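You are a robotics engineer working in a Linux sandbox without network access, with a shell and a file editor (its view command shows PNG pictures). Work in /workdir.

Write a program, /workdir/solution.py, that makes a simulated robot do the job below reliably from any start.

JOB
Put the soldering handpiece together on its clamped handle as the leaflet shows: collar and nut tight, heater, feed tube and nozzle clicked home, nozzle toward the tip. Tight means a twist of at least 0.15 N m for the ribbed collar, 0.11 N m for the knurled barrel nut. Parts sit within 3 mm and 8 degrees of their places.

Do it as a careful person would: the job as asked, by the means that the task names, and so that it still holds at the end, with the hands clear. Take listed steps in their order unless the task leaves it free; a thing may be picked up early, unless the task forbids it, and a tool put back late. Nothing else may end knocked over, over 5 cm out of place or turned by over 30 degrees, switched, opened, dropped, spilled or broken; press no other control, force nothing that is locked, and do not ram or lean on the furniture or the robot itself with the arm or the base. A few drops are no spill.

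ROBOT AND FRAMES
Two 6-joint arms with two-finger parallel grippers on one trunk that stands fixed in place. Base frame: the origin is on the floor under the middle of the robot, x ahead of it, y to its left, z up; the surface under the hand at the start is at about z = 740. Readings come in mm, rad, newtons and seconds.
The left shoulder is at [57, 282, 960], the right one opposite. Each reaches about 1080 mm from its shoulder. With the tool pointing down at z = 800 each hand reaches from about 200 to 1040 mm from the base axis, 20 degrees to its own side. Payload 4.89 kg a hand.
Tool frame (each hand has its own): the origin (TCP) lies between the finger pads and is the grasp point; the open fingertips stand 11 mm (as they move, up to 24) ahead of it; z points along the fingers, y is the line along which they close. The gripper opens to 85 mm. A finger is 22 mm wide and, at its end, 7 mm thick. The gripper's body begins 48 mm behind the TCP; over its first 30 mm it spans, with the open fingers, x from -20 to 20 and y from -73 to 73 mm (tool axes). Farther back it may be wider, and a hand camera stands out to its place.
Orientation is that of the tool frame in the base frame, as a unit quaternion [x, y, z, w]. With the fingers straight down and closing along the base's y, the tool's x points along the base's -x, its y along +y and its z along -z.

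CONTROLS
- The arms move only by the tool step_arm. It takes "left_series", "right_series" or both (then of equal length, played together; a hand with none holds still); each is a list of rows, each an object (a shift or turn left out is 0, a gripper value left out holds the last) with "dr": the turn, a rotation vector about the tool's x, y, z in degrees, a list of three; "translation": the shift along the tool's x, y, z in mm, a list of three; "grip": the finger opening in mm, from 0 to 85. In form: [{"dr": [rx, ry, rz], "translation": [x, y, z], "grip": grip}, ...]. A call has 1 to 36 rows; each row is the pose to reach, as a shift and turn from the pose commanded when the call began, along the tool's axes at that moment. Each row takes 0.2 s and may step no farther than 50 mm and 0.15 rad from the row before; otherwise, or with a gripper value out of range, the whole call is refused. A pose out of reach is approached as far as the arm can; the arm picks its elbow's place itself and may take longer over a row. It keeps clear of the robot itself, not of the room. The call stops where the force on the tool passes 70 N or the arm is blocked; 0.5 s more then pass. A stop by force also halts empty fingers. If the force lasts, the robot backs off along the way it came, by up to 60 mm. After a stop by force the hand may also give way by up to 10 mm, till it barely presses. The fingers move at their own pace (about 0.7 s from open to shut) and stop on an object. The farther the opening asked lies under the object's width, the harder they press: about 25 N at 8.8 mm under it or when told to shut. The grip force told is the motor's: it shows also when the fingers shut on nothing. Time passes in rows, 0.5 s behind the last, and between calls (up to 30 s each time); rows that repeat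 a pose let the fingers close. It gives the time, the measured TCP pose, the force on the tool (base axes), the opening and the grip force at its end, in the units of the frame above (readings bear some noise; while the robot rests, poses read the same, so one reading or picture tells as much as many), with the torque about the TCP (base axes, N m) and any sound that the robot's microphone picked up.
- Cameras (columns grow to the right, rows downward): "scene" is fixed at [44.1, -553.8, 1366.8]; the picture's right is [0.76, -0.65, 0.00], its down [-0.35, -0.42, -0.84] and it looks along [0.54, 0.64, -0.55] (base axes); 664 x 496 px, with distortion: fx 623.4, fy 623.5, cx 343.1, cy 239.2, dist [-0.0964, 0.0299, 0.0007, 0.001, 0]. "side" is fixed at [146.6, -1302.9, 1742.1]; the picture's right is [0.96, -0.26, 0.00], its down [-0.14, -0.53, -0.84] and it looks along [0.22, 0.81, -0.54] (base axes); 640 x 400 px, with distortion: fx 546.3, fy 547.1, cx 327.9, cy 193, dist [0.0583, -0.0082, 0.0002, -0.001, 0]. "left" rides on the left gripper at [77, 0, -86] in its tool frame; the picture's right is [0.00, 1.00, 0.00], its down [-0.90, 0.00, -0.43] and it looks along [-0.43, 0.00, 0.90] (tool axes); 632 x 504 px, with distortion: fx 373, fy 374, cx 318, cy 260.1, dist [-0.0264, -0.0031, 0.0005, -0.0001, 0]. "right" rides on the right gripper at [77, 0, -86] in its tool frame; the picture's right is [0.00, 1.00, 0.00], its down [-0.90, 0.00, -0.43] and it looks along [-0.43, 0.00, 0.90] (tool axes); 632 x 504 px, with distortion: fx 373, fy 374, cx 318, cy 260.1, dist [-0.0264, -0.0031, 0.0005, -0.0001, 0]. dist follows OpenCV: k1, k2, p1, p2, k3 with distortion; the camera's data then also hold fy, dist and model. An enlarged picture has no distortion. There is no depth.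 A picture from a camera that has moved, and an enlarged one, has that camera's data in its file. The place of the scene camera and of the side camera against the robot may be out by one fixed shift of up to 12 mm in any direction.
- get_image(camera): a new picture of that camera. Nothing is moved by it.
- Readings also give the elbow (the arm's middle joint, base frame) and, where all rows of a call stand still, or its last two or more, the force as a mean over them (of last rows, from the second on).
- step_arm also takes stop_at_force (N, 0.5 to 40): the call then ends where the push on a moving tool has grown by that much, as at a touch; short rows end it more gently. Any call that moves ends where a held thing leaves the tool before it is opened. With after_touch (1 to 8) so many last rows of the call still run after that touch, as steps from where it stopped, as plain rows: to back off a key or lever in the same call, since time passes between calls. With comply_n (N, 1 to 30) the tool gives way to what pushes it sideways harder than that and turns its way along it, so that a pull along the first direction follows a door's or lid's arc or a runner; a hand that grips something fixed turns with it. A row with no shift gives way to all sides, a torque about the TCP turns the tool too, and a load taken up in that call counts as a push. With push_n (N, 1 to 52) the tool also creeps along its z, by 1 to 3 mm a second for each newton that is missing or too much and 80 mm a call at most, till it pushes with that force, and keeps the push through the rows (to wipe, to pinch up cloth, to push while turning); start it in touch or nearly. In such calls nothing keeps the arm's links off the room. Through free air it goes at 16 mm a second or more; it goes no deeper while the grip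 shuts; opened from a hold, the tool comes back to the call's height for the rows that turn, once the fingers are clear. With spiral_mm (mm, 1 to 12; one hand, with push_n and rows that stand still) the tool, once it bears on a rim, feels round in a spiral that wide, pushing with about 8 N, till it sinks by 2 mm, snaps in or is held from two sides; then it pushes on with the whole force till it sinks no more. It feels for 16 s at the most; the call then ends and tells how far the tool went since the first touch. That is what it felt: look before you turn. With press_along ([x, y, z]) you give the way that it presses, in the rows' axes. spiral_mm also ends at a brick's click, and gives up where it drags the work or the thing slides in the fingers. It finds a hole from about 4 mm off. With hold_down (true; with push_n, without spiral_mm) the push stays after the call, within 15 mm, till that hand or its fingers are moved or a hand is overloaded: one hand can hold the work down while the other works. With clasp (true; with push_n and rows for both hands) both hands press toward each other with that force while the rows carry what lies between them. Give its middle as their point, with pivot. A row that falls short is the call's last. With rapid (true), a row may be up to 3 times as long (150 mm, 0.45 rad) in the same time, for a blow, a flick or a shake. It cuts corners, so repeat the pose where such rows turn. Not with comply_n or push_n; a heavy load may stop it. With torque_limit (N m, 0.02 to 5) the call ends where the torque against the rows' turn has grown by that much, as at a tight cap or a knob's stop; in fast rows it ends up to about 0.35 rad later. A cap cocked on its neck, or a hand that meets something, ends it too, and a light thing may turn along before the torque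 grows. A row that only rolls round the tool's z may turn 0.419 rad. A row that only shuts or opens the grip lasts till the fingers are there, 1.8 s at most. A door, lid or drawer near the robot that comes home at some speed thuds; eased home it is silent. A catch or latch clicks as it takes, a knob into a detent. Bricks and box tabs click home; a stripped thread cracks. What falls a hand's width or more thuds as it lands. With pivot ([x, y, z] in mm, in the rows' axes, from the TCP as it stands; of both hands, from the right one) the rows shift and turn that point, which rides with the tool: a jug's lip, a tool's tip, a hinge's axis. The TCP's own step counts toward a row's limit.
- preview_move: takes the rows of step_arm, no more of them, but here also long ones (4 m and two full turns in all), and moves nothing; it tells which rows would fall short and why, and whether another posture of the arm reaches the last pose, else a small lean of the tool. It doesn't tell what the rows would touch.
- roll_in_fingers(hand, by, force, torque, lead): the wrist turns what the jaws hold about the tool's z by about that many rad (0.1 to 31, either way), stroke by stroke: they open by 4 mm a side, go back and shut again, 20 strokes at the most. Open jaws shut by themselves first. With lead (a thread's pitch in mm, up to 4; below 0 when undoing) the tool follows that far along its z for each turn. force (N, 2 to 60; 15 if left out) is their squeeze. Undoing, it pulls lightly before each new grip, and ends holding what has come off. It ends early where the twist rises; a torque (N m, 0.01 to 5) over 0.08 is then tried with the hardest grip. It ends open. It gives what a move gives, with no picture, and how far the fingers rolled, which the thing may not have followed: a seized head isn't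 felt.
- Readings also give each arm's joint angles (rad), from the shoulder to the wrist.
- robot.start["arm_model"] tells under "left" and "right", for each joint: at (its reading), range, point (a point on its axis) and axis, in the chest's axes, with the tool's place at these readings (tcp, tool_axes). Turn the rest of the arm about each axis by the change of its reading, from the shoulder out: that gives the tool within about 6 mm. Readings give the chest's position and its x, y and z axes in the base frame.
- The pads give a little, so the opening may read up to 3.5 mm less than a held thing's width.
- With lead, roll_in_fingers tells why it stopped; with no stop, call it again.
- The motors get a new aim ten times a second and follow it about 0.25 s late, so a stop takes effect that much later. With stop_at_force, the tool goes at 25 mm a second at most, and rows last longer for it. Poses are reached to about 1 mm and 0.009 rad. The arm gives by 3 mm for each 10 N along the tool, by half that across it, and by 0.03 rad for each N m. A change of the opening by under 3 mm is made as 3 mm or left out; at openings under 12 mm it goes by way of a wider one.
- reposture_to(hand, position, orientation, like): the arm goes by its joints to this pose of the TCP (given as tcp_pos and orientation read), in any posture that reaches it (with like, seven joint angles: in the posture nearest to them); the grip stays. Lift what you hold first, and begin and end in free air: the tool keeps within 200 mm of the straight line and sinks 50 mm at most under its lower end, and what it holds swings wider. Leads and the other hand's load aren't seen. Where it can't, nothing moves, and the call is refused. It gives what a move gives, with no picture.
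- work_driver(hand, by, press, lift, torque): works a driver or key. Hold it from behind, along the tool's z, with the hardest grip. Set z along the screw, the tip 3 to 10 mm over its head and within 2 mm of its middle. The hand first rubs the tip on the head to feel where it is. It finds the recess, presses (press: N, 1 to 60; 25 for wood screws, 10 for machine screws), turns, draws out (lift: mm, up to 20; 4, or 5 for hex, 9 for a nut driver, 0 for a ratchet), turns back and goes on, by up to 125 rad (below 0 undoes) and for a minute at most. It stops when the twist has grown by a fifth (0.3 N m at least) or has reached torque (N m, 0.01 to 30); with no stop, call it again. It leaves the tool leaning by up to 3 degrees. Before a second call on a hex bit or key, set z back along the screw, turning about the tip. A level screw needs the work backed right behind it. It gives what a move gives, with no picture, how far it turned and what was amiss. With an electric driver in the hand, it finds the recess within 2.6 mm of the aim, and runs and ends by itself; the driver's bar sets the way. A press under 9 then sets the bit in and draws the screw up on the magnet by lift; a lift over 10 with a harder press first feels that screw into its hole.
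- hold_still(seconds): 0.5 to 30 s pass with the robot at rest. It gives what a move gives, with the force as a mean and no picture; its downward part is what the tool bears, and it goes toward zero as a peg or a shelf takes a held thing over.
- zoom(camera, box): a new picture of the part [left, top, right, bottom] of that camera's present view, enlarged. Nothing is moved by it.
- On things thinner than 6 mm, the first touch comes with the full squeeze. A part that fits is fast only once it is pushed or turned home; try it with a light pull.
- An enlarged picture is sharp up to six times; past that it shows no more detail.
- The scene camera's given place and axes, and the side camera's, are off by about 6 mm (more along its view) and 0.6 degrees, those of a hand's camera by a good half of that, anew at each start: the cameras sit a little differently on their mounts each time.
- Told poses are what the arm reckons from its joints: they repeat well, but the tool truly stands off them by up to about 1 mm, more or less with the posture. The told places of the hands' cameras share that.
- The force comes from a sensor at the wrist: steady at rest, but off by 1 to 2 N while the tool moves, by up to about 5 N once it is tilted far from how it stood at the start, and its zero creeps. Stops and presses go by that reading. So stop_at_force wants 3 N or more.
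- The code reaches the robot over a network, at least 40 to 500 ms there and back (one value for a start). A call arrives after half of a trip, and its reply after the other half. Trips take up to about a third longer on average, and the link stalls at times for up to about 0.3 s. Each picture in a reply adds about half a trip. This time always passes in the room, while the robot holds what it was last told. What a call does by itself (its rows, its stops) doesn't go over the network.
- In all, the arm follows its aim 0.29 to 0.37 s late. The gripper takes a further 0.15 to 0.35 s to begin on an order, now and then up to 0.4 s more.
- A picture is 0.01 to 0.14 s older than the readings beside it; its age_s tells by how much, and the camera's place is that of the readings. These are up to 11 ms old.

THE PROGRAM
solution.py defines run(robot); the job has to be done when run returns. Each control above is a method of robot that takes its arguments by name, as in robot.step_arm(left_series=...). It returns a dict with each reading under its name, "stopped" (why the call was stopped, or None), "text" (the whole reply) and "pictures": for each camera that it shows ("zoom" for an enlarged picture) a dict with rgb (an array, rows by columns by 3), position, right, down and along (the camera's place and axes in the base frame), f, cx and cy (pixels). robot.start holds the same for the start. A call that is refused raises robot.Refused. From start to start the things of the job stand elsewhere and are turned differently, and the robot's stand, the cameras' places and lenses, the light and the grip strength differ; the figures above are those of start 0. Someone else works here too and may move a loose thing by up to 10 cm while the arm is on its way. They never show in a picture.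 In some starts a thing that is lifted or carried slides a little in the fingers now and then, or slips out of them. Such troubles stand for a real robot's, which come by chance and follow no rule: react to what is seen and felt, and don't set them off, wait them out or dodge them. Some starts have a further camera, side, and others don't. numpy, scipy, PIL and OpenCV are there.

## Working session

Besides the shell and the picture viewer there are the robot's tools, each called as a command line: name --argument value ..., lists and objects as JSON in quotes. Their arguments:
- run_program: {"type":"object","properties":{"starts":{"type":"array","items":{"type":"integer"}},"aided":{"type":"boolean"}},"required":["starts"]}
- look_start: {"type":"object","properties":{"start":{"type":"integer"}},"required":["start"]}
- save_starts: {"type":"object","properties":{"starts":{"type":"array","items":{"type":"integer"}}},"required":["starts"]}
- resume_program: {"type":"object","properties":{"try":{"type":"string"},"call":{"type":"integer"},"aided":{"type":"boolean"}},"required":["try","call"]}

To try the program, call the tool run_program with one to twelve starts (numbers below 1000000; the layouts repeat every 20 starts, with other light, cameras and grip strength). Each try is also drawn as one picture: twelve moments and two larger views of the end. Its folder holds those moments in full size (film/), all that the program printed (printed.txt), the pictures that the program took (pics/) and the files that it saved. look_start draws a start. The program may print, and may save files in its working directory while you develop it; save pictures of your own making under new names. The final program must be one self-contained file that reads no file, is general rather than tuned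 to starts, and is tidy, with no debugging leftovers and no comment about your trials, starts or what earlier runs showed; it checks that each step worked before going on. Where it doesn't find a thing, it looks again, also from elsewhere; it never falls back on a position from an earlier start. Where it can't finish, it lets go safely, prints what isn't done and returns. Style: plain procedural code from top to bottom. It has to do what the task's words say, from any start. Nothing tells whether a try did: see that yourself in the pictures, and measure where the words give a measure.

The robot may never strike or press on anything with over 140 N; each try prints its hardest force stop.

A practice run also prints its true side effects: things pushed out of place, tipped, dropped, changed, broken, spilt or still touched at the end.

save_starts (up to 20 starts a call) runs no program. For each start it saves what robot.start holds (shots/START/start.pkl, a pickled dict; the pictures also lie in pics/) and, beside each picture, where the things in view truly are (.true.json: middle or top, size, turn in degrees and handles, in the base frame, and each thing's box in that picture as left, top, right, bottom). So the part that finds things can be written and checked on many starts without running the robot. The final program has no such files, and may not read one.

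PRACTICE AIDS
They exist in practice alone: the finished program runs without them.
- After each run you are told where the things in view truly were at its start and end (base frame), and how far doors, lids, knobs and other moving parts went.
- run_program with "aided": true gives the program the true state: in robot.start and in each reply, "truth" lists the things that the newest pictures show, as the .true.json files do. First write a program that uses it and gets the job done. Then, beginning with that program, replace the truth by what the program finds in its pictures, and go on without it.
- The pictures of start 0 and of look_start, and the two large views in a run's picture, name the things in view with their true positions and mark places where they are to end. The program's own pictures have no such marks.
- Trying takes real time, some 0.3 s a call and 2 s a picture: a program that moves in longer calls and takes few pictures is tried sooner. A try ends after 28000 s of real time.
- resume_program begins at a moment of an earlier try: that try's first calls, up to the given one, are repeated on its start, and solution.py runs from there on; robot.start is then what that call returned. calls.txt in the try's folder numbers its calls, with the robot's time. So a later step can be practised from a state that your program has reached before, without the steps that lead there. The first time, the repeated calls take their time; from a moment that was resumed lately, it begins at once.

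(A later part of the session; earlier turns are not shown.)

```bash
cd /workdir; cat src/70_handling.py
```

```text
# ---------------------------------------------------------------- taking and setting down

def resting(T, x):
    """A frame moved over the table and turned about the vertical."""
    return frame(T[:3, 3] + (x[0], x[1], 0)) @ turn('z', x[2]) @ frame(R=T[:3, :3])


def confirm(name, hand):
    """Looks at a loose part from close by and notes where it is, or forgets it where it has gone."""
    at = job['things'][name]
    view = look(hand, apply(at, middle(name)), max(60, 2.6 * middle(name)[2]))
    sight = (view, BODIES[name], lambda x: inv(view['eye']) @ resting(at, x), in_view(view, [name]))
    turned = PARTS[name].get('keyed') or abs(at[2, 2]) < 0.98
    x = likeliest([sight], [(0, 0, yaw) for yaw in (range(-21, 22, 2) if turned else [0])], 12)
    x, (score,) = locate([sight], x, (6, 6, 2 if turned else 0.01), 12)
    show_sights('pick', [sight], x); print('confirm', name, '%.2f' % score, x)  #D
    if score < 0.45:
        del job['things'][name]
        raise Trouble(f'the {name} is no longer where it was')
    job['things'][name] = resting(at, x)


def take(name, way, maps):
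    """Shuts the fingers on a part, and notes its frame in the tool's."""
    hand, grasp, hold, width = way['hand'], way['grasp'], way['hold'], way['hold']['width']
    park(other(hand))
    at = job['things'][name] = way['start']
    ready = grasp @ shift(z=-STANDOFF)
    top = job['table'] + 225 if on_guide(name, at) else apply(at, skin(name))[:, 2].max()
    rise = max(0, top + 12 - apply(at @ ready, gripper_skin(13))[:, 2].min())
    travel(hand, shift(z=rise) @ at @ ready, grip=way['open_to_take'])
    if not on_guide(name, at):
        confirm(name, hand)
        at = job['things'][name]
    room = clearance(maps, at @ grasp, width)
    if not room:
        raise Trouble(f'the {name} lies a little elsewhere than planned')
    move(hand, shift(z=rise + 3) @ at @ ready, grip=room[1])
    if not feel(hand, (0, 0, -rise - 3), 5, pace=4):
        feel(hand, STANDOFF * job['aim'][hand][:3, 2], 5, pace=4)
    held, beside = inv(tool(hand)) @ job['things'].pop(name), opening(hand) / 2 + 6
    short = tool(hand)[2, 3] > (at @ grasp)[2, 3] + 2.5
    if short or not width - 3.6 < set_fingers(hand, 0) < width + 2:
        job['bumps'] += [apply(tool(hand), (0, side * beside, fingertip(room[1]) - 5)) for side in (-1, 1)]
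        set_fingers(hand, room[1])
        raise Trouble(f'the fingers met something beside the {name}' if short else f'the fingers missed the {name}')
    # The pads centre the part between them and square it up.
    centre, axis = apply(held @ hold['at'], (0, 0, np.mean(hold['stretch']))), (held @ hold['at'])[:3, 2]
    squared = Rotation.from_rotvec(np.cross(axis, axis * (1, 0, 1))).as_matrix()
    job.update(held=(name, hand, frame(centre * (1, 0, 1), squared) @ frame(-centre) @ held), width=width, origin=at)


def release(width):
    """Opens the fingers that hold a part and takes them clear."""
    hand, job['held'] = job['held'][1], None
    set_fingers(hand, width)
    move(hand, job['aim'][hand] @ shift(z=-STANDOFF), pace=7)
    rise_clear(hand)


def rise_clear(hand):
    """Lifts a hand straight up, slowly at first, till it is over everything."""
    move(hand, shift(z=20) @ job['aim'][hand], pace=7)
    move(hand, at_height(job['aim'][hand], max(job['aim'][hand][2, 3], job['table'] + 275)))


def set_down(goal, width):
    """Carries the held part to a place on or over the mat and lets go; forgets its place unless it rests as before."""
    name, hand, held = job['held']
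    grounded = apply(goal, skin(name))[:, 2].min() < job['table'] + 1
    travel(hand, shift(z=22) @ goal @ inv(held), below=30)
    if not feel(hand, (0, 0, -18), 3, pace=3):
        feel(hand, (0, 0, -9 if grounded else -4), 3, pace=1)
    if grounded and abs(lean(goal) - lean(job['origin'])) < 30:
        job['things'][name] = goal
    release(width)


def push_clear(name, maps):
    """Pushes a part that cannot be taken where it is toward more room, and forgets its place."""
    way = None if on_guide(name, job['things'][name]) else plan_pushing(name, job['things'][name], maps)
    del job['things'][name]
    if not way:
        raise Trouble(f'there is no room to take the {name}')
    hand, start, end = way
    print('push', name, hand, start[:3, 3], end[:3, 3], slant(start))  #D
    park(other(hand))
    travel(hand, shift(z=30) @ start, grip=0)
    if not feel(hand, (0, 0, -30), 4, pace=3):
        feel(hand, (end - start)[:3, 3], 6, pace=3)
    rise_clear(hand)


# ---------------------------------------------------------------- bringing a part onto the handle

def watch(hand, point, subjects, workers, maps, rank=0):
    """Brings a hand's camera to where it sees the subjects near a point well, clear of the other hand's poses."""
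    ahead, theirs = facing(hand, point), heading(point - camera(other(hand), workers[0])[:3, 3])
    about = dict({n: job['things'][n] for n in job['things'] if n not in job['loose']}, **subjects)
    choices = []
    for azimuth, distance in itertools.product(ahead + np.arange(-70, 71, 10), (270, 350)):
        T = viewpoint(hand, point, azimuth, 12, distance)
        cost = posture(maps, hand, T, workers)
        if cost is None or not clearance(maps, T, 71):
            continue
        into = inv(camera(hand, T))
        for name, U in subjects.items():
            hiders = [(BODIES[n], into @ V) for n, V in about.items() if n != name]
            hiders.append((shroud(opening(other(hand))), into @ workers[0]))
            counts = [(np.linalg.norm(apply(U, outline(BODIES[name], into @ U, h, 1.5)[:, :3]) - point, axis=1) < 22).sum()
                      for h in (hiders, ())]
            cost += 3 * (1 - counts[0] / max(counts[1], 1)) ** 2
        # How a keyed part is turned shows best along the way it points.
        name, U = next(iter(subjects.items()))
        cost += 2.5 * PARTS[name].get('keyed', 0) * math.sin(math.radians(azimuth - heading(U[:3, 0]))) ** 4
        apart = abs(wrap(2 * (azimuth - theirs))) / 2
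        choices.append((cost + ((apart - 60) / 35) ** 2 + ((azimuth - ahead) / 55) ** 2 + (distance - 270) / 40, T))
    if not choices:
        raise Trouble('there is no room to look from the side')
    T = sorted(choices, key=lambda c: c[0])[rank % len(choices)][1]
    print('watch', hand, 'ahead %.0f theirs %.0f azimuth %.0f' % (ahead, theirs, heading(camera(hand, T)[:3, 2])), np.sort([c[0] for c in choices])[:5], len(choices))  #D
    if np.linalg.norm((T - job['aim'][hand])[:3, 3]) > 40:
        travel(hand, T @ shift(z=-60), grip=85, within=50)
    move(hand, T, within=20)


def seek_in_fingers(sights, x, part):
    """Searches how the held part has slid, spun and swivelled between the pads; gives its frame."""
    name, hand, _ = job['held']
    axes, ticks = tool(hand)[:3, :3], np.arange(-10, 10.1, 0.5)
    shifts = np.stack(np.meshgrid(ticks, ticks[16:-16], ticks), -1).reshape(9, -1, 3) @ axes.T

    def tried(guess, cost):
        scores = [slider(view, contour(body, place(x), hiders), place(x), 12)(shifts @ view['eye'][:3, :3])
                  for view, body, place, hiders in sights(guess)[::2]]
        total = np.maximum(scores, 0.35).sum(0) - 0.025 * np.linalg.norm(shifts, axis=2) - cost
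        return total.max(), frame(shifts.reshape(-1, 3)[total.argmax()]) @ guess

    def spun(guess):
        return max((tried(guess @ turn('z', a), 0.003 * abs(a)) for a in (range(-24, 25, 2) if PARTS[name].get('keyed') else [0])),
                   key=lambda t: t[0])

    def swivelled(guess):
        pads = frame(apply(guess, (0, 0, np.mean(PARTS[name]['holds'][0]['stretch']))), axes)
        return max((tried(pads @ turn('y', a) @ inv(pads) @ guess, 0.06 * (a != 0) + 0.004 * abs(a)) for a in range(-30, 31, 2)),
                   key=lambda t: t[0])

    score, found = spun(swivelled(spun(part)[1])[1])
    if score < 1.2:
        other_score, lower_down = spun(swivelled(spun(shift(z=-15) @ part)[1])[1])
        if other_score > score + 0.2:
            return lower_down
    return found


def gauge(onto, mouth, first):
    """Measures the held part and the mouth that takes it with both cameras; gives their frames.

    It builds on what was measured last, and searches afresh at first and where the pictures don't bear that out."""
    name, hand, held = job['held']
    guide = job['things'][onto] @ frame(mouth)
    spot = (guide + tool(hand) @ held)[:3, 3] / 2 + (0, 0, 3)
    views = [look(h, spot, 75 if first else 56) for h in (hand, other(hand))]
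    own, around = views[0], [(in_view(view), in_view(view, [onto])) for view in views]
    pickle.dump((onto, mouth, first, job['held'], job['things'], job['read'][hand + '_gripper_width']), open('g%03d.pkl' % own['n'], 'wb'))  #D

    def sights(part):
        """In x: the part's and the mouth's motions, and how far the side camera is out."""
        found = []
        for share, (view, (everything, others)) in enumerate(zip(views, around)):
            into = inv(view['eye'])
            fingers = [(own['fingers'], into @ own['tool'])] * share
            found += [(view, BODIES[name], lambda x, into=into, share=share:
                       into @ frame(share * x[12:]) @ part @ nudge(x[:6]), fingers + everything),
                      (view, BODIES[onto], lambda x, into=into, share=share:
                       into @ frame(share * x[12:]) @ guide @ nudge(x[6:12]) @ inv(frame(mouth)),
                       fingers + [(BODIES[name], into @ part)] + others)]
        return found

    spin = [1 if PARTS.get(n, {}).get('keyed') else 0.01 for n in (name, onto)]
    part = own['tool'] @ held
    for wide in (False, True)[first:]:
        start = prior = np.zeros(15) if wide or job['gauged'] is None else job['gauged']
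        slack, room = 0.4 if prior.any() else 1.5, 0.3 if wide else 0.1
        spread = (room, room, room, 0.3, 0.3, spin[0], slack, slack, 0.6, 0.4, 0.4, spin[1], slack, slack, slack)
        if not prior.any():
            start, _ = locate(sights(part)[1::2], prior, spread, 5)
        if wide:
            part = seek_in_fingers(sights, start, part)
        x = fit(sights(part), start, spread, prior=prior, reaches=(6, 4, 2.5, 2)[wide:])
        scores = [agreement(view, body, place(x), hiders) for view, body, place, hiders in sights(part)]
        if wide and min(scores) < 0.5:
            x, scores = max((x, scores), locate(sights(part), np.r_[x[:6], prior[6:]], (2, 2, 2) + spread[3:], 3.5), key=lambda f: sum(f[1]))
        D = inv(own['tool']) @ part @ nudge(x[:6]); print('gauge', name, 'wide' if wide else '', np.array(scores), 'slid', (D - held)[:3, 3], rotvec(D @ inv(held)), x[6:9], x[12:])  #D
        if scores[0] > 0.5 and scores[2] > 0.35 and max(scores[1], scores[3]) > 0.55:
            break
    show_sights('gauge', sights(part), x)  #D
    far = np.linalg.norm((part @ nudge(x[:6]) - own['tool'] @ held)[:3, 3]) > 5
    if scores[0] < 0.42 and scores[2] < 0.6 or far and scores[2] < 0.2 or max(scores[1], scores[3]) < 0.45:
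        raise Trouble(f'the {name} and its place are not seen clearly')
    job.update(held=(name, hand, inv(own['tool']) @ part @ nudge(x[:6])), gauged=np.r_[np.zeros(6), x[6:]])
    return part @ nudge(x[:6]), guide @ nudge(x[6:12])


def align(goal, onto, mouth, within, first):
    """Brings the held part in line 4 mm over a mouth; gives the mouth's height."""
    name, hand, _ = job['held']
    tries = 0
    for k in range(8):
        part, guide = gauge(onto, mouth, first and k == 0)
        wanted = frame(guide[:3, 3] + (0, 0, 4), goal[:3, :3])
        if not PARTS[name].get('keyed'):
            wanted = wanted @ turn('z', rotvec(inv(wanted) @ part)[2])
        off, tilts = (part - wanted)[:3, 3], rotvec(inv(wanted) @ part)
        print('align', name, 'off', off, 'tilts', tilts)  #D
        aside = math.hypot(*off[:2])
        if aside < within + 0.04 * k and abs(off[2]) < 2.5 and np.all(np.abs(tilts) < np.array([0.7, 0.7, 1.5]) + 0.05 * k):
            break
        tries = 1 if aside > 1.4 or abs(off[2]) > 2.5 or np.abs(tilts).max() > 2 else tries + 1
        error = inv(part) @ wanted
        aim = part @ nudge(np.r_[error[:3, 3], rotvec(error)] / tries) @ inv(part) @ job['aim'][hand]
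        above = [at_height(job['aim'][hand], aim[2, 3] + 2)] if off[2] < -2.5 else []
        move(hand, *above, shift(1.5, 1.5, 2) @ aim, aim, pace=12)
    return guide[2, 3]


def height_of_held():
    _, hand, held = job['held']
    return (tool(hand) @ held)[2, 3]


def thread_on(goal, maps, rank):
    """Brings the held part over the handle and down through each mouth on its way."""
    name, hand, held = job['held']
    for k, (onto, mouth, within) in enumerate(PARTS[name]['mouths']):
        spot = apply(job['things'][onto], mouth)
        over = frame(spot + (0, 0, 4), goal[:3, :3])
        if k == 0:
            travel(hand, shift(z=54) @ over @ inv(held), below=45)
            if feel(hand, (0, 0, -40), 5, pace=4):
                # It hangs lower in the fingers than it did.
                job['held'] = (name, hand, inv(tool(hand)) @ at_height(tool(hand) @ held, spot[2]))
                move(hand, shift(z=18) @ job['aim'][hand], pace=7)
        elif feel(hand, (0, 0, over[2, 3] - height_of_held()), 4, pace=4):
            raise Trouble(f'the {name} caught on its way down')
        poses = [T @ inv(job['held'][2]) for T in (over, shift(z=14) @ over, goal)]
        watch(other(hand), spot, {name: over, onto: job['things'][onto]}, poses, maps, rank)
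        job['gauged'] = None
        for force in (7, 9, 11, None):
            if force is None:
                raise Trouble(f'the {name} does not enter')
            rim = align(goal, onto, mouth, within, first=k == 0 and force == 7)
            hover = job['aim'][hand]
            touched = feel(hand, (0, 0, rim - 12 - height_of_held()), force, pace=1)
            print('enter', name, touched, 'depth %.1f' % (rim - height_of_held()))  #D
            if not touched or height_of_held() < goal[2, 3] + SNAP_REACH:
                break
            move(hand, hover, pace=5)


def lower(goal):
    """Lets the held part down its guide to the goal; where it catches, feels round for the way and turns it to and fro."""
    name, hand, held = job['held']
    beyond, start = 4 if over_seat(name, goal) < 4 else 0, job['aim'][hand]
    deep_enough = goal[2, 3] + (SNAP_REACH + 1 if PARTS[name].get('clicks') else 2.4)
    for twist in (0, 3, -3, 6, -6, 9, -9, 12, -12)[:9 if name == 'bracket' else 5]:
        if twist:
            move(hand, at_height(start @ held @ turn('z', twist) @ inv(held), job['aim'][hand][2, 3] + 2))
        if job['read'][hand + '_contact_force'][2] < 5 or twist:
            feel(hand, (0, 0, goal[2, 3] - height_of_held() - beyond), 6 if twist else 4, pace=2)
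        print('sunk', name, '%.1f' % (height_of_held() - goal[2, 3]))  #D
        if height_of_held() > deep_enough and not PARTS[name].get('keyed'):
            play(hand, [job['aim'][hand]] * 2, push_n=6, spiral_mm=1.5, press_along=(-job['aim'][hand][2, :3]).tolist())
            resume_aim(hand)
            print('spiralled', name, '%.1f' % (height_of_held() - goal[2, 3]))  #D
        if height_of_held() < deep_enough:
            return
    raise Trouble(f'the {name} caught on its way down')


def click_home():
    """Presses the held part down till its click has been heard, or till it withstands a light pull."""
    name, hand, held = job['held']
    for force in (18 if name in job['clicked'] else 25, 33):
        for _ in range(2):
            # The click itself draws the part on, which may end the first push early.
            if job['read'][hand + '_contact_force'][2] < 8:
                feel(hand, (0, 0, -max(0, over_seat(name, tool(hand) @ held)) - force / 2.7), force, pace=0.5)
        print('pressed', name, '%.1f' % over_seat(name, tool(hand) @ held), job['clicked'])  #D
        play(hand, [shift(z=0.3 * max(0, job['read'][hand + '_contact_force'][2])) @ job['aim'][hand]] * 2)
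        if name not in job['clicked'] and over_seat(name, tool(hand) @ held) < 1 and feel(hand, (0, 0, 4), 3, pace=0.4):
            feel(hand, (0, 0, -8), 15, pace=0.5)
            job['clicked'].add(name)
        if name in job['clicked']:
            return


def examine(name, hand, expected, anyhow):
    """Looks at a part on the handle, turned as expected or any way but out of sight; gives its agreement and frame."""
    H, keyed = job['things']['handle'], PARTS[name].get('keyed')
    top = apply(expected, 2 * middle(name))
    view = look(hand, (top + apply(H, (0, 0, 100))) / 2, max(70, top[2] - H[2, 3] - 75))
    into, hiders = inv(view['eye']), in_view(view, [name, 'handle'])
    base = (view, HANDLE, lambda x: into @ frame(x) @ H, hiders + [(BODIES[name], into @ expected)])
    x, _ = locate([base], np.zeros(3), (1.5, 1.5, 1.5), 4)
    trued = into @ frame(x)
    turns = [turn('z', spin) for spin in (range(-12, 13, 3) if keyed else [0])]
    if keyed and anyhow:
        turns += [turn('z', spin) @ turn('y', droop) for spin in range(0, 360, 6) for droop in (0, 12, 24)
                  if (trued @ expected @ turn('z', spin))[2, 0] < 0.6]
    hiders = in_view(dict(view, eye=inv(trued)), [name])
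    expected = max((expected @ R for R in turns), key=lambda T: slide(view, BODIES[name], trued @ T, 8, hiders)[0])
    sight, loose = (view, BODIES[name], lambda y: trued @ expected @ nudge(y), hiders), 4 if lean(expected) > 6 else 1
    y, (score,) = locate([sight], np.zeros(6), (0.4 * loose, 0.4 * loose, 6, loose, loose, 3 if keyed else 0.01), 8)
    show('exam', view, [(HANDLE, base[2](x), base[3]), (BODIES[name], sight[2](y), sight[3])]); print('examine', name, '%.2f' % score, x, y, 'over %.1f' % over_seat(name, expected @ nudge(y)))  #D
    return score, expected @ nudge(y)
```

```bash
cd /workdir; cat src/90_main.py
```

```text
# ---------------------------------------------------------------- the job

def inspect(name, hand, anyhow=False):
    """Looks from the side for a part at its seat, then higher up its guide, and notes its place or forgets it."""
    expected = shift(z=PARTS[name].get('thread', 0) / 2) @ seat(name) @ turn('z', job['spin'])
    job['things'].pop(name, None)
    for rank, lift in ((0, 0), (2, 0), (2, 13), (2, 27)):
        if lift == 0:
            watch(hand, apply(expected, middle(name)), {name: expected}, [job['aim'][other(hand)]], relief(), rank)
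        score, T = examine(name, hand, shift(z=lift) @ expected, anyhow)
        if score > 0.5 + 0.15 * anyhow and on_guide(name, T):
            job['things'][name] = T
            return


def askew(name, T):
    """How far a part at T is turned from the way that it has to point."""
    return rotvec(inv(seat(name)) @ T)[2] if PARTS[name].get('keyed') else 0.0


def points_right(name, T):
    return abs(askew(name, T)) < 4.5


def sits(name):
    """Whether a part was last seen at its place, and has clicked where it has to."""
    T = job['things'].get(name)
    return (T is not None and on_guide(name, T) and over_seat(name, T) < 2.4 and points_right(name, T)
            and (name in job['clicked'] or not PARTS[name].get('clicks')))


def fit_held(goal, maps):
    """Brings the held part down its guide to the goal, trying again with other views of it."""
    for rank in (0, 2, 4):
        try:
            thread_on(goal, maps, rank)
            return lower(goal)
        except Trouble as trouble:
            if not job['held'] or rank == 4:
                raise
            print(f'Setback: {trouble}.')
            rise_clear(job['held'][1])
            park(other(job['held'][1]))


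def carry(name):
    """Takes a part to its seat, or first to a place from which it can be taken there."""
    at, maps = job['things'][name], relief(name)
    way = plan_fitting(name, at, maps) or plan_staging(name, at, maps)
    job['bumps'] = []
    if not way:
        return push_clear(name, maps)
    hand, goal, job['worker'] = way['hand'], way['goal'], way['hand']
    print('way', name, 'fit' if on_guide(name, goal) else 'stage', way['hand'], '%.1f' % way['cost'], 'slant %.0f %.0f' % (slant(way['start'] @ way['grasp']), slant(way['goal'] @ way['grasp'])), inv(way['grasp'])[:3, 3], way['open_to_take'], way['open_to_leave'], 'over %.0f spin %.0f' % (over_seat(name, goal), askew(name, goal)))  #D
    take(name, way, maps)
    if not on_guide(name, at):
        move(hand, shift(z=20) @ job['aim'][hand], pace=7)
    elif feel(hand, (0, 0, 80), 8 if points_right(name, at) else 25, pace=2):
        # It withstands the pull, so it is fast already.
        feel(hand, (0, 0, -6), 10, pace=1)
        job['clicked'].add(name)
        release(way['open_to_take'])
        return inspect(name, other(hand))
    if not on_guide(name, goal):
        return set_down(goal, way['open_to_leave'])
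    job['clicked'].discard(name)
    job['spin'] = askew(name, goal)
    fit_held(goal, maps)
    if PARTS[name].get('clicks'):
        click_home()
    release(way['open_to_leave'])
    inspect(name, other(hand))


def tighten(name):
    """Screws a part down from above till the twist rises to half as much again as is asked; tells whether it is tight."""
    H, width = job['things']['handle'], PARTS[name]['holds'][0]['width']
    highest = max(apply(T, skin(n))[:, 2].max() for n, T in job['things'].items() if n not in job['loose'])
    height = max(seat(name)[2, 3] + 8 + fingertip(width), highest + 2.8 + PALM)
    poses = {hand: stance((*H[:2, 3], height), facing(hand, H[:3, 3])) for hand in HANDS}
    hand = min(HANDS, key=lambda h: links(h, poses[h])[1])
    park(other(hand))
    travel(hand, shift(z=60) @ poses[hand], grip=width + 12)
    if feel(hand, (0, 0, -60), 5, pace=4) and tool(hand)[2, 3] > height + 2:
        del job['things'][name]
        raise Trouble(f'the fingers do not get round the {name}')
    tight = False
    for _ in range(5):
        reply = act('roll_in_fingers', hand=hand, by=12.5, torque=1.5 * PARTS[name]['twist'], lead=0.2)
        resume_aim(hand)
        move(hand, poses[hand])
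        tight = 'torque' in (reply['stopped'] or '') and reply['fingers rolled'] < 0.3
        if tight:
            break
    rise_clear(hand)
    inspect(name, other(hand))
    return tight and name in job['things'] and abs((job['things'][name] - seat(name))[2, 3]) < 2.2


def free_hands():
    """After a setback: lays down on the mat what is still held, and takes both hands out of the way."""
    for _ in range(3):
        try:
            if job['held']:
                name, hand, _ = job['held']
                rise_clear(hand)
                park(other(hand))
                set_down(on_free_patch(name, job['origin'], relief()), min(85, job['width'] + 14))
            for hand in HANDS:
                rise_clear(hand)
                park(hand)
            return
        except Trouble as trouble:
            print(f'Setback: {trouble}.')


def install(name):
    """Gets one part to its place and makes it fast, going over it again after a setback."""
    idle, job['failures'] = 0, []
    for _ in range(10):
        job['origin'] = None
        try:
            if name not in job['things']:
                park(HANDS[idle % 2])
                inspect(name, other(HANDS[idle % 2]), anyhow=idle > 0)
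            if name not in job['things']:
                retrace(name)
            if not sits(name):
                carry(name)
            snap('carried_' + name)  #D
            if sits(name) and ('twist' not in PARTS[name] or tighten(name)):
                job['things'][name] = seat(name)
                job['loose'].remove(name)
                snap('done_' + name)  #D
                return
        except Trouble as trouble:
            print(f'Setback: {trouble}.')
            if job['held'] or name in job['things']:
                job['failures'].append(job['worker'])
            free_hands()
            snap('setback_' + name)  #D
        idle = idle + 1 if job['origin'] is None else 0
        if idle == 4:
            break
    raise Trouble(f'the {name} could not be fitted')


def get_bearings():
    """Finds the handle, trues both hand cameras on it, and finds the parts."""
    for hand in HANDS:
        park(hand)
    job['things']['handle'], found = find_handle(), []
    for hand in HANDS:
        park(other(hand))
        job['things']['handle'] = calibrate(hand)
        found.append(job['things']['handle'][:3, 3].copy())
    job['things']['handle'][:3, 3] = np.mean(found, axis=0)
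    job['table'] = job['things']['handle'][2, 3]
    survey()


def run(robot):
    take_stock(robot)
    start_log()  #D
    try:
        get_bearings()
        snap('surveyed')  #D
        for name in PARTS:
            install(name)
    except Trouble as trouble:
        print(f'Giving up: {trouble}.')
    free_hands()
    print('Not done: ' + ', '.join(job['loose']) + '.' if job['loose'] else 'The handpiece is assembled.')
```

```bash
cd /workdir; cat src/10_geometry.py src/30_vision.py
```

```text
# ---------------------------------------------------------------- frames

def frame(p=(0, 0, 0), R=None):
    T = np.eye(4)
    T[:3, 3] = p
    if R is not None:
        T[:3, :3] = R
    return T


def shift(x=0.0, y=0.0, z=0.0):
    return frame((x, y, z))


def turn(axis, degrees):
    return frame(R=Rotation.from_euler(axis, degrees, degrees=True).as_matrix())


def nudge(x):
    """A small motion: a shift in mm and a rotation vector in degrees."""
    return frame(x[:3], Rotation.from_rotvec(np.radians(x[3:6])).as_matrix())


def inv(T):
    return frame(-T[:3, :3].T @ T[:3, 3], T[:3, :3].T)


def apply(T, points):
    return np.asarray(points, float) @ T[:3, :3].T + T[:3, 3]


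def rotvec(T):
    return np.degrees(Rotation.from_matrix(T[:3, :3]).as_rotvec())


def heading(v):
    return math.degrees(math.atan2(v[1], v[0]))


def wrap(degrees):
    return (degrees + 180.0) % 360.0 - 180.0


def lean(T):
    """Angle between a frame's z axis and the vertical."""
    return math.degrees(math.acos(np.clip(T[2, 2], -1, 1)))


# ---------------------------------------------------------------- solids

def block(xs, ys, zs, at=None, drawn=True):
    return {'span': np.sort(np.array([xs, ys, zs], float)).T, 'drawn': drawn,
            'at': np.eye(4) if at is None else at}


def lathe(profile, at=None, drawn=True):
    """A turned solid from its closed (radius, height) profile."""
    profile = np.array(profile, float)
    radius, top, low = *profile.max(0), profile[:, 1].min()
    grid = np.zeros((int((top - low + 2) * 10), int((radius + 1) * 10)), np.uint8)
    cv2.fillPoly(grid, [np.round((profile - (0, low - 1)) * 10).astype(np.int32)], 1)
    grid = cv2.erode(grid, np.ones((3, 3), np.uint8), borderType=cv2.BORDER_REPLICATE)
    return dict(block((-radius, radius), (-radius, radius), (low, top), at, drawn), profile=profile, grid=grid > 0)


def surface(body, gap):
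    """Points all over a body's faces."""
    pieces = []
    for solid in body:
        if 'profile' in solid:
            ring = np.vstack([np.linspace(a, b, int(np.linalg.norm(b - a) / gap) + 2)
                              for a, b in zip(solid['profile'], np.roll(solid['profile'], -1, axis=0))])
            a = np.linspace(0, 2 * np.pi, int(2 * np.pi * ring[:, 0].max() / gap) + 4, endpoint=False)
            points = np.stack(np.broadcast_arrays(ring[:, :1] * np.cos(a), ring[:, :1] * np.sin(a), ring[:, 1:]), -1)
        else:
            ticks = [np.linspace(lo, hi, int((hi - lo) / gap) + 2) for lo, hi in solid['span'].T]
            points = np.vstack([np.stack(np.meshgrid(*ticks[:k], solid['span'][:, k], *ticks[k + 1:]), -1).reshape(-1, 3)
                                for k in range(3)])
        pieces.append(apply(solid['at'], points.reshape(-1, 3)))
    return np.vstack(pieces)


def hides(solid, points, eye):
    """Which of the points the solid covers as seen from eye."""
    M = inv(solid['at'])
    p = apply(M, points)
    way = apply(M, eye) - p
    way = way / np.linalg.norm(way, axis=1, keepdims=True) + 1e-9
    a, b = (solid['span'][0] + 0.1 - p) / way, (solid['span'][1] - 0.1 - p) / way
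    near, far = np.maximum(np.minimum(a, b).max(1), 0.3), np.maximum(a, b).min(1)
    hit = near < far
    if 'grid' in solid and hit.any():
        t = near[hit, None] + (far - near)[hit, None] * np.linspace(0, 1, 48) ** 1.5
        q = p[hit, None] + t[..., None] * way[hit, None]
        r = np.minimum(np.round(np.hypot(q[..., 0], q[..., 1]) * 10), solid['grid'].shape[1] - 1).astype(int)
        z = np.round((q[..., 2] - solid['span'][0, 2] + 1) * 10).astype(int)
        hit[hit] = solid['grid'][z, r].any(1)
    return hit


def segment(a, b, gap):
    a, b = np.array(a, float), np.array(b, float)
    length = np.linalg.norm(b - a)
    n = max(1, int(length / gap))
    t = (np.arange(n)[:, None] + 0.5) / n
    return np.hstack([a + t * (b - a), np.tile((b - a) / length, (n, 1))])


def solid_edges(solid, eye, gap):
    """Points with tangents along a solid's creases and its contour as seen from eye."""
    pieces = []
    if 'profile' not in solid:
        lo, hi = solid['span']
        for k in range(3):
            for u, v in itertools.product((lo, hi), repeat=2):
                a = np.zeros(3)
                a[k], a[k - 1], a[k - 2] = lo[k], u[k - 1], v[k - 2]
                b = a.copy()
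                b[k] = hi[k]
                pieces.append(segment(a, b, gap))
    else:
        e = apply(inv(solid['at']), eye)
        far, bearing = max(math.hypot(e[0], e[1]), 1e-6), math.atan2(e[1], e[0])
        profile = solid['profile']
        for (r0, z0), (r1, z1) in zip(profile, np.roll(profile, -1, axis=0)):
            if r0 > 0.4:
                a = np.linspace(0, 2 * np.pi, max(12, int(2 * np.pi * r0 / gap)), endpoint=False)
                pieces.append(np.stack([r0 * np.cos(a), r0 * np.sin(a), z0 + 0 * a,
                                        -np.sin(a), np.cos(a), 0 * a], 1))
            if z1 - z0 > 0.9 and r0 + r1 > 0:
                c = (r0 + (r1 - r0) / (z1 - z0) * (e[2] - z0)) / far
                for a in ((bearing - math.acos(c), bearing + math.acos(c)) if abs(c) < 1 else ()):
                    pieces.append(segment((r0 * math.cos(a), r0 * math.sin(a), z0),
                                          (r1 * math.cos(a), r1 * math.sin(a), z1), gap))
    e = np.vstack(pieces)
    return np.hstack([apply(solid['at'], e[:, :3]), e[:, 3:] @ solid['at'][:3, :3].T])


def outline(body, T, hiders=(), gap=0.8):
    """The visible edges of a body; T and the hiders' frames lead into the camera's frame."""
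    e = np.vstack([solid_edges(s, inv(T)[:3, 3], gap) for s in body if s['drawn']])
    for other, U in [(body, T)] + list(hiders):
        for solid in other:
            e = e[~hides(solid, apply(inv(U) @ T, e[:, :3]), inv(U)[:3, 3])]
    return e


def contour(body, T, hiders=(), gap=0.8):
    """The visible edges along a body's silhouette, with every fourth of the others."""
    edges, eye = outline(body, T, hiders, gap), inv(T)[:3, 3]
    way = (edges[:, :3] - eye) / np.linalg.norm(edges[:, :3] - eye, axis=1, keepdims=True)
    aside = np.cross(way, edges[:, 3:])
    aside *= 0.4 / (np.linalg.norm(aside, axis=1, keepdims=True) + 1e-9)
    covered = [np.any([hides(solid, edges[:, :3] + 100 * way + s * aside, eye) for solid in body], axis=0) for s in (-1, 1)]
    return edges[~np.all(covered, axis=0) | (np.arange(len(edges)) % 4 == 0)]


# ---------------------------------------------------------------- pictures and edge fitting

def tones(rgb):
    """A picture smoothed, with its dark parts raised."""
    return cv2.GaussianBlur(cv2.LUT(rgb, np.sqrt(np.arange(6, 262, dtype=np.float32)) * 16), (0, 0), 0.9)


def prepare(raw):
    """A reply's picture as a pinhole view with its told camera frame."""
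    rgb = np.ascontiguousarray(raw['rgb'], dtype=np.uint8)
    f, centre = float(raw['f']), np.array([raw['cx'], raw['cy']], float)
    if raw.get('dist') is not None:
        K = np.array([[f, 0, centre[0]], [0, raw.get('fy', f), centre[1]], [0, 0, 1]])
        square = K.copy()
        square[1, 1] = f
        rgb = cv2.undistort(rgb, K, np.array(raw['dist'], float), None, square)
    axes = Rotation.from_matrix(np.array([raw['right'], raw['down'], raw['along']], float).T).as_matrix()
    return {'rgb': rgb, 'tone': tones(rgb), 'f': f, 'centre': centre, 'told': frame(raw['position'], axes)}


def excerpt(view, point, radius):
    """The part of a view that lies round a point."""
    q = apply(inv(view['eye']), point)
    left, top, right, bottom = np.maximum(0, [pixels(view, q) + s * radius * view['f'] / q[2] for s in (-1, 1)]).astype(int).ravel()
    rgb = view['rgb'][top:bottom, left:right]
    return dict({key: view[key] for key in ('f', 'eye', 'tool', 'fingers')},
                rgb=rgb, tone=tones(rgb), centre=view['centre'] - (left, top))


def pixels(view, points):
    """Pixel places of points given in the camera's frame."""
    return view['centre'] + view['f'] * points[..., :2] / np.maximum(points[..., 2:], 1.0)


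def edge_pixels(view, edges, T):
    a = pixels(view, apply(T, edges[:, :3]))
    t = pixels(view, apply(T, edges[:, :3] + 0.05 * edges[:, 3:])) - a
    t /= np.linalg.norm(t, axis=1, keepdims=True) + 1e-9
    return a, np.stack([-t[:, 1], t[:, 0]], 1)


def in_picture(view, uv, border=3):
    rows, cols = view['rgb'].shape[:2]
    return np.all((uv > border) & (uv < (cols - 1 - border, rows - 1 - border)), axis=-1)


def sample(image, uv):
    uv = np.asarray(uv, np.float32)
    if not uv.size:
        return np.zeros(uv.shape[:-1] + image.shape[2:], image.dtype)
    return cv2.remap(image, uv[..., 0], uv[..., 1], cv2.INTER_LINEAR, borderMode=cv2.BORDER_REPLICATE)


def edge_field(view, shrink=1):
    """Two maps that give, per pixel, how clear an edge is and which way it runs."""
    if ('field', shrink) not in view:
        tone = view['tone']
        if shrink > 1:
            rows, cols = (n // shrink * shrink for n in tone.shape[:2])
            tone = cv2.resize(tone[:rows, :cols], (cols // shrink, rows // shrink), interpolation=cv2.INTER_AREA)
        gx, gy = (cv2.Sobel(tone, cv2.CV_32F, *d, scale=0.125) for d in ((1, 0), (0, 1)))
        xx, yy, xy = (gx * gx).sum(2), (gy * gy).sum(2), (gx * gy).sum(2)
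        total = xx + yy + max(2.0, 6 * float(np.percentile(xx + yy, 40))) * shrink
        view['field', shrink] = np.dstack([(xx - yy) / total, 2 * xy / total])
    return view['field', shrink]


def doubled(normals):
    return np.stack([normals[:, 0] ** 2 - normals[:, 1] ** 2, 2 * normals[:, 0] * normals[:, 1]], 1)


def agreement(view, body, T, hiders=()):
    """How well the picture bears out a body's edges: about 0 for chance, 1 at best."""
    edges = contour(body, T, hiders)
    uv, normals = edge_pixels(view, edges, T)
    seen = in_picture(view, uv)
    if seen.sum() < 12:
        return 0.0
    return float((sample(edge_field(view), uv[None, seen])[0] * doubled(normals[seen])).sum() / max(seen.sum(), 40))


def slider(view, edges, T, reach, shrink=2, slack=0.0):
    """A function that gives the edges' agreement with the picture, give or take the slack, for a table of shifts in mm."""
    uv, normals = edge_pixels(view, edges, T)
    seen = in_picture(view, uv, 0)
    if seen.sum() < 12:
        return lambda shifts: np.zeros(shifts.shape[:2])
    centre = apply(T, edges[seen, :3]).mean(0)
    scale = view['f'] / max(centre[2], 30) / shrink
    n = int(reach * scale) + 2
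    cells = np.round((uv[seen] + 0.5) / shrink - 0.5).astype(int)
    lo = cells.min(0)
    cols, rows = (fft.next_fast_len(int(span) + 1 + 2 * n) for span in np.ptp(cells, axis=0))
    stencil = np.zeros((rows, cols, 2), np.float32)
    np.add.at(stencil, (cells[:, 1] - lo[1], cells[:, 0] - lo[0]), doubled(normals[seen]) / max(seen.sum(), 40))
    window = cv2.warpAffine(edge_field(view, shrink), np.float32([[1, 0, n - lo[0]], [0, 1, n - lo[1]]]), (cols, rows),
                            flags=cv2.INTER_NEAREST)
    window, stencil = (fft.fft2(pair.view(np.complex64)[..., 0]) for pair in (window, stencil))
    scores = cv2.dilate(fft.ifft2(window * stencil.conj()).real[:2 * n + 1, :2 * n + 1].copy(), disc(slack * scale))
    return lambda shifts: sample(scores, (pixels(view, centre + shifts) - pixels(view, centre)) / shrink + n)


def slide(view, body, T, reach, hiders=()):
    """Slides a body's outline over the picture, the less the better; gives the best score and frame."""
    ticks = np.arange(-reach, reach + 0.1, 0.125 if reach < 8 else 0.25)
    shifts = np.dstack(np.meshgrid(ticks, ticks, 0))
    scores = slider(view, contour(body, T, hiders), T, reach)(shifts) - 0.08 * (shifts ** 2).sum(2) / reach ** 2
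    return float(scores.max()), frame(shifts.reshape(-1, 3)[scores.argmax()]) @ T


@functools.lru_cache(4000)
def distant_edges(name, way):
    """A thing's edges as seen from far along a way in its own frame."""
    eye = np.array(way) * 450 / np.linalg.norm(way) + middle(name)
    if name == 'handle':
        return outline(HANDLE + CLAMP, frame(-eye), gap=1.8)
    return contour(BODIES[name], frame(-eye), gap=1.5)


def rough_edges(name, T):
    """Much the same as a thing's contour with T leading into the camera's frame, and quicker to get."""
    way = inv(T)[:3, 3] - middle(name)
    return distant_edges(name, tuple(np.round(8 * way / np.linalg.norm(way))))


def sweep(view, name, T, spots, shrink):
    """The agreement of a thing's edges with the picture for each of many nearby shifts of its frame T."""
    into, centre = inv(view['eye']), spots.mean(0)
    at = into @ frame(centre) @ T
    edges = rough_edges(name, at)
    q, steps = np.float32(apply(at, edges[:, :3])).T, np.float32((spots - centre) @ into[:3, :3].T).T
    scale, origin = np.float32(view['f'] / shrink) / (q[2] + steps[2, :, None]), np.float32((view['centre'] + 0.5) / shrink - 0.5)
    field = cv2.remap(edge_field(view, shrink), (q[0] + steps[0, :, None]) * scale + origin[0],
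                      (q[1] + steps[1, :, None]) * scale + origin[1], cv2.INTER_LINEAR)
    return field.reshape(len(spots), -1) @ np.float32(doubled(edge_pixels(view, edges, at)[1])).ravel() / len(edges)


def match_edges(view, edges, T, reach):
    """For each model point the nearest clear edge along its normal, with a weight."""
    uv, normals = edge_pixels(view, edges, T)
    seen = in_picture(view, uv, reach + 2)
    edges, uv, normals = edges[seen], uv[seen], normals[seen]
    if not len(edges):
        return edges, uv, normals, np.zeros(0)
    offsets = np.arange(-reach - 1, reach + 1.01, 0.5)
    line = uv[:, None] + offsets[None, :, None] * normals[:, None]
    along = normals[:, None, ::-1] * (1.5, -1.5)
    tone = sum(sample(view['tone'], line + k * along) for k in (-1, 0, 1)) / 3
    slope = np.linalg.norm(tone[:, 2:] - tone[:, :-2], axis=2)
    mid = slope[:, 1:-1]
    peak = (mid >= slope[:, :-2]) & (mid > slope[:, 2:])
    merit = peak * mid / (mid + 4.0) * np.exp(-0.5 * (offsets[2:-2] / (0.7 * reach)) ** 2)
    k, i = merit.argmax(1), np.arange(len(edges))
    before, top, after = slope[i, k], slope[i, k + 1], slope[i, k + 2]
    found = offsets[2:-2][k] + 0.25 * (before - after) / np.minimum(before - 2 * top + after, -1e-6)
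    good = merit[i, k] > 0
    return edges[good], (uv + found[:, None] * normals)[good], normals[good], (top ** 2 / (top ** 2 + 9.0))[good]


def hits(view, body, T, hiders):
    """How many more of a body's edge points lie right on an edge of the picture than would by chance."""
    model = outline(body, T, hiders, 0.4)
    edges, target, normals, weight = match_edges(view, model, T, 2)
    miss = ((pixels(view, apply(T, edges[:, :3])) - target) * normals).sum(1)
    return weight @ np.exp(-miss ** 2 / 2) - 0.4 * len(model)


def fit(sights, x, spread, prior=None, reaches=(6, 4, 2.5, 2)):
    """Fits the numbers x so that bodies' edges fall on the pictures' edges.

    A sight is (view, body, x -> the body's frame in the camera's, hiders); spread
    tells how far each number is expected to lie from its prior, by default where it begins."""
    x = np.array(x, float)
    first, spread = np.array(x if prior is None else prior), np.array(spread, float)
    for reach in reaches:
        models = [outline(body, place(x), hiders) for _, body, place, hiders in sights]
        for _ in range(2):
            H, g = np.diag(1 / spread ** 2), (x - first) / spread ** 2
            for (view, _, place, _), model in zip(sights, models):
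                T = place(x)
                edges, target, normals, weight = match_edges(view, model, T, reach)
                if len(edges) < 4:
                    continue
                uv = pixels(view, apply(T, edges[:, :3]))
                miss = ((uv - target) * normals).sum(1)
                J = np.stack([((pixels(view, apply(place(x + d), edges[:, :3])) - uv) * normals).sum(1) / 1e-3
                              for d in np.eye(len(x)) * 1e-3], 1)
                weight = weight / (1 + (miss / (0.35 * reach)) ** 2) / 4.0
                H += J.T @ (J * weight[:, None])
                g += J.T @ (miss * weight)
            x -= np.linalg.solve(H, g)
    return x


def likeliest(sights, guesses, reach):
    """Of several guesses at x, the one whose outlines can be slid onto the clearest edges."""
    return max(guesses, key=lambda x: sum(slide(view, body, place(np.array(x, float)), reach, hiders)[0]
                                          for view, body, place, hiders in sights))


def locate(sights, x, spread, reach):
    """Slides each sight's body into place, then fits x to them all; gives x and each sight's agreement."""
    x, spread, marks = np.array(x, float), np.array(spread, float), []
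    for view, body, place, hiders in sights:
        T = place(x)
        edges = outline(body, T, hiders)
        edges = edges[in_picture(view, pixels(view, apply(T, edges[:, :3])))]
        score, found = slide(view, body, T, reach, hiders)
        if len(edges) and score > 0.3:
            middle = edges[:, :3].mean(0)
            marks.append((place, middle, apply(found, middle)))

    def misses(y):
        seen = [(apply(place(y), middle), found) for place, middle, found in marks]
        return np.concatenate([(y - x) / spread] + [(p[:2] - q[:2] * p[2] / q[2]) / 0.3 for p, q in seen])

    y = fit(sights, least_squares(misses, x, loss='soft_l1', f_scale=3).x, spread, prior=x)
    return y, [agreement(view, body, place(y), hiders) for view, body, place, hiders in sights]
```

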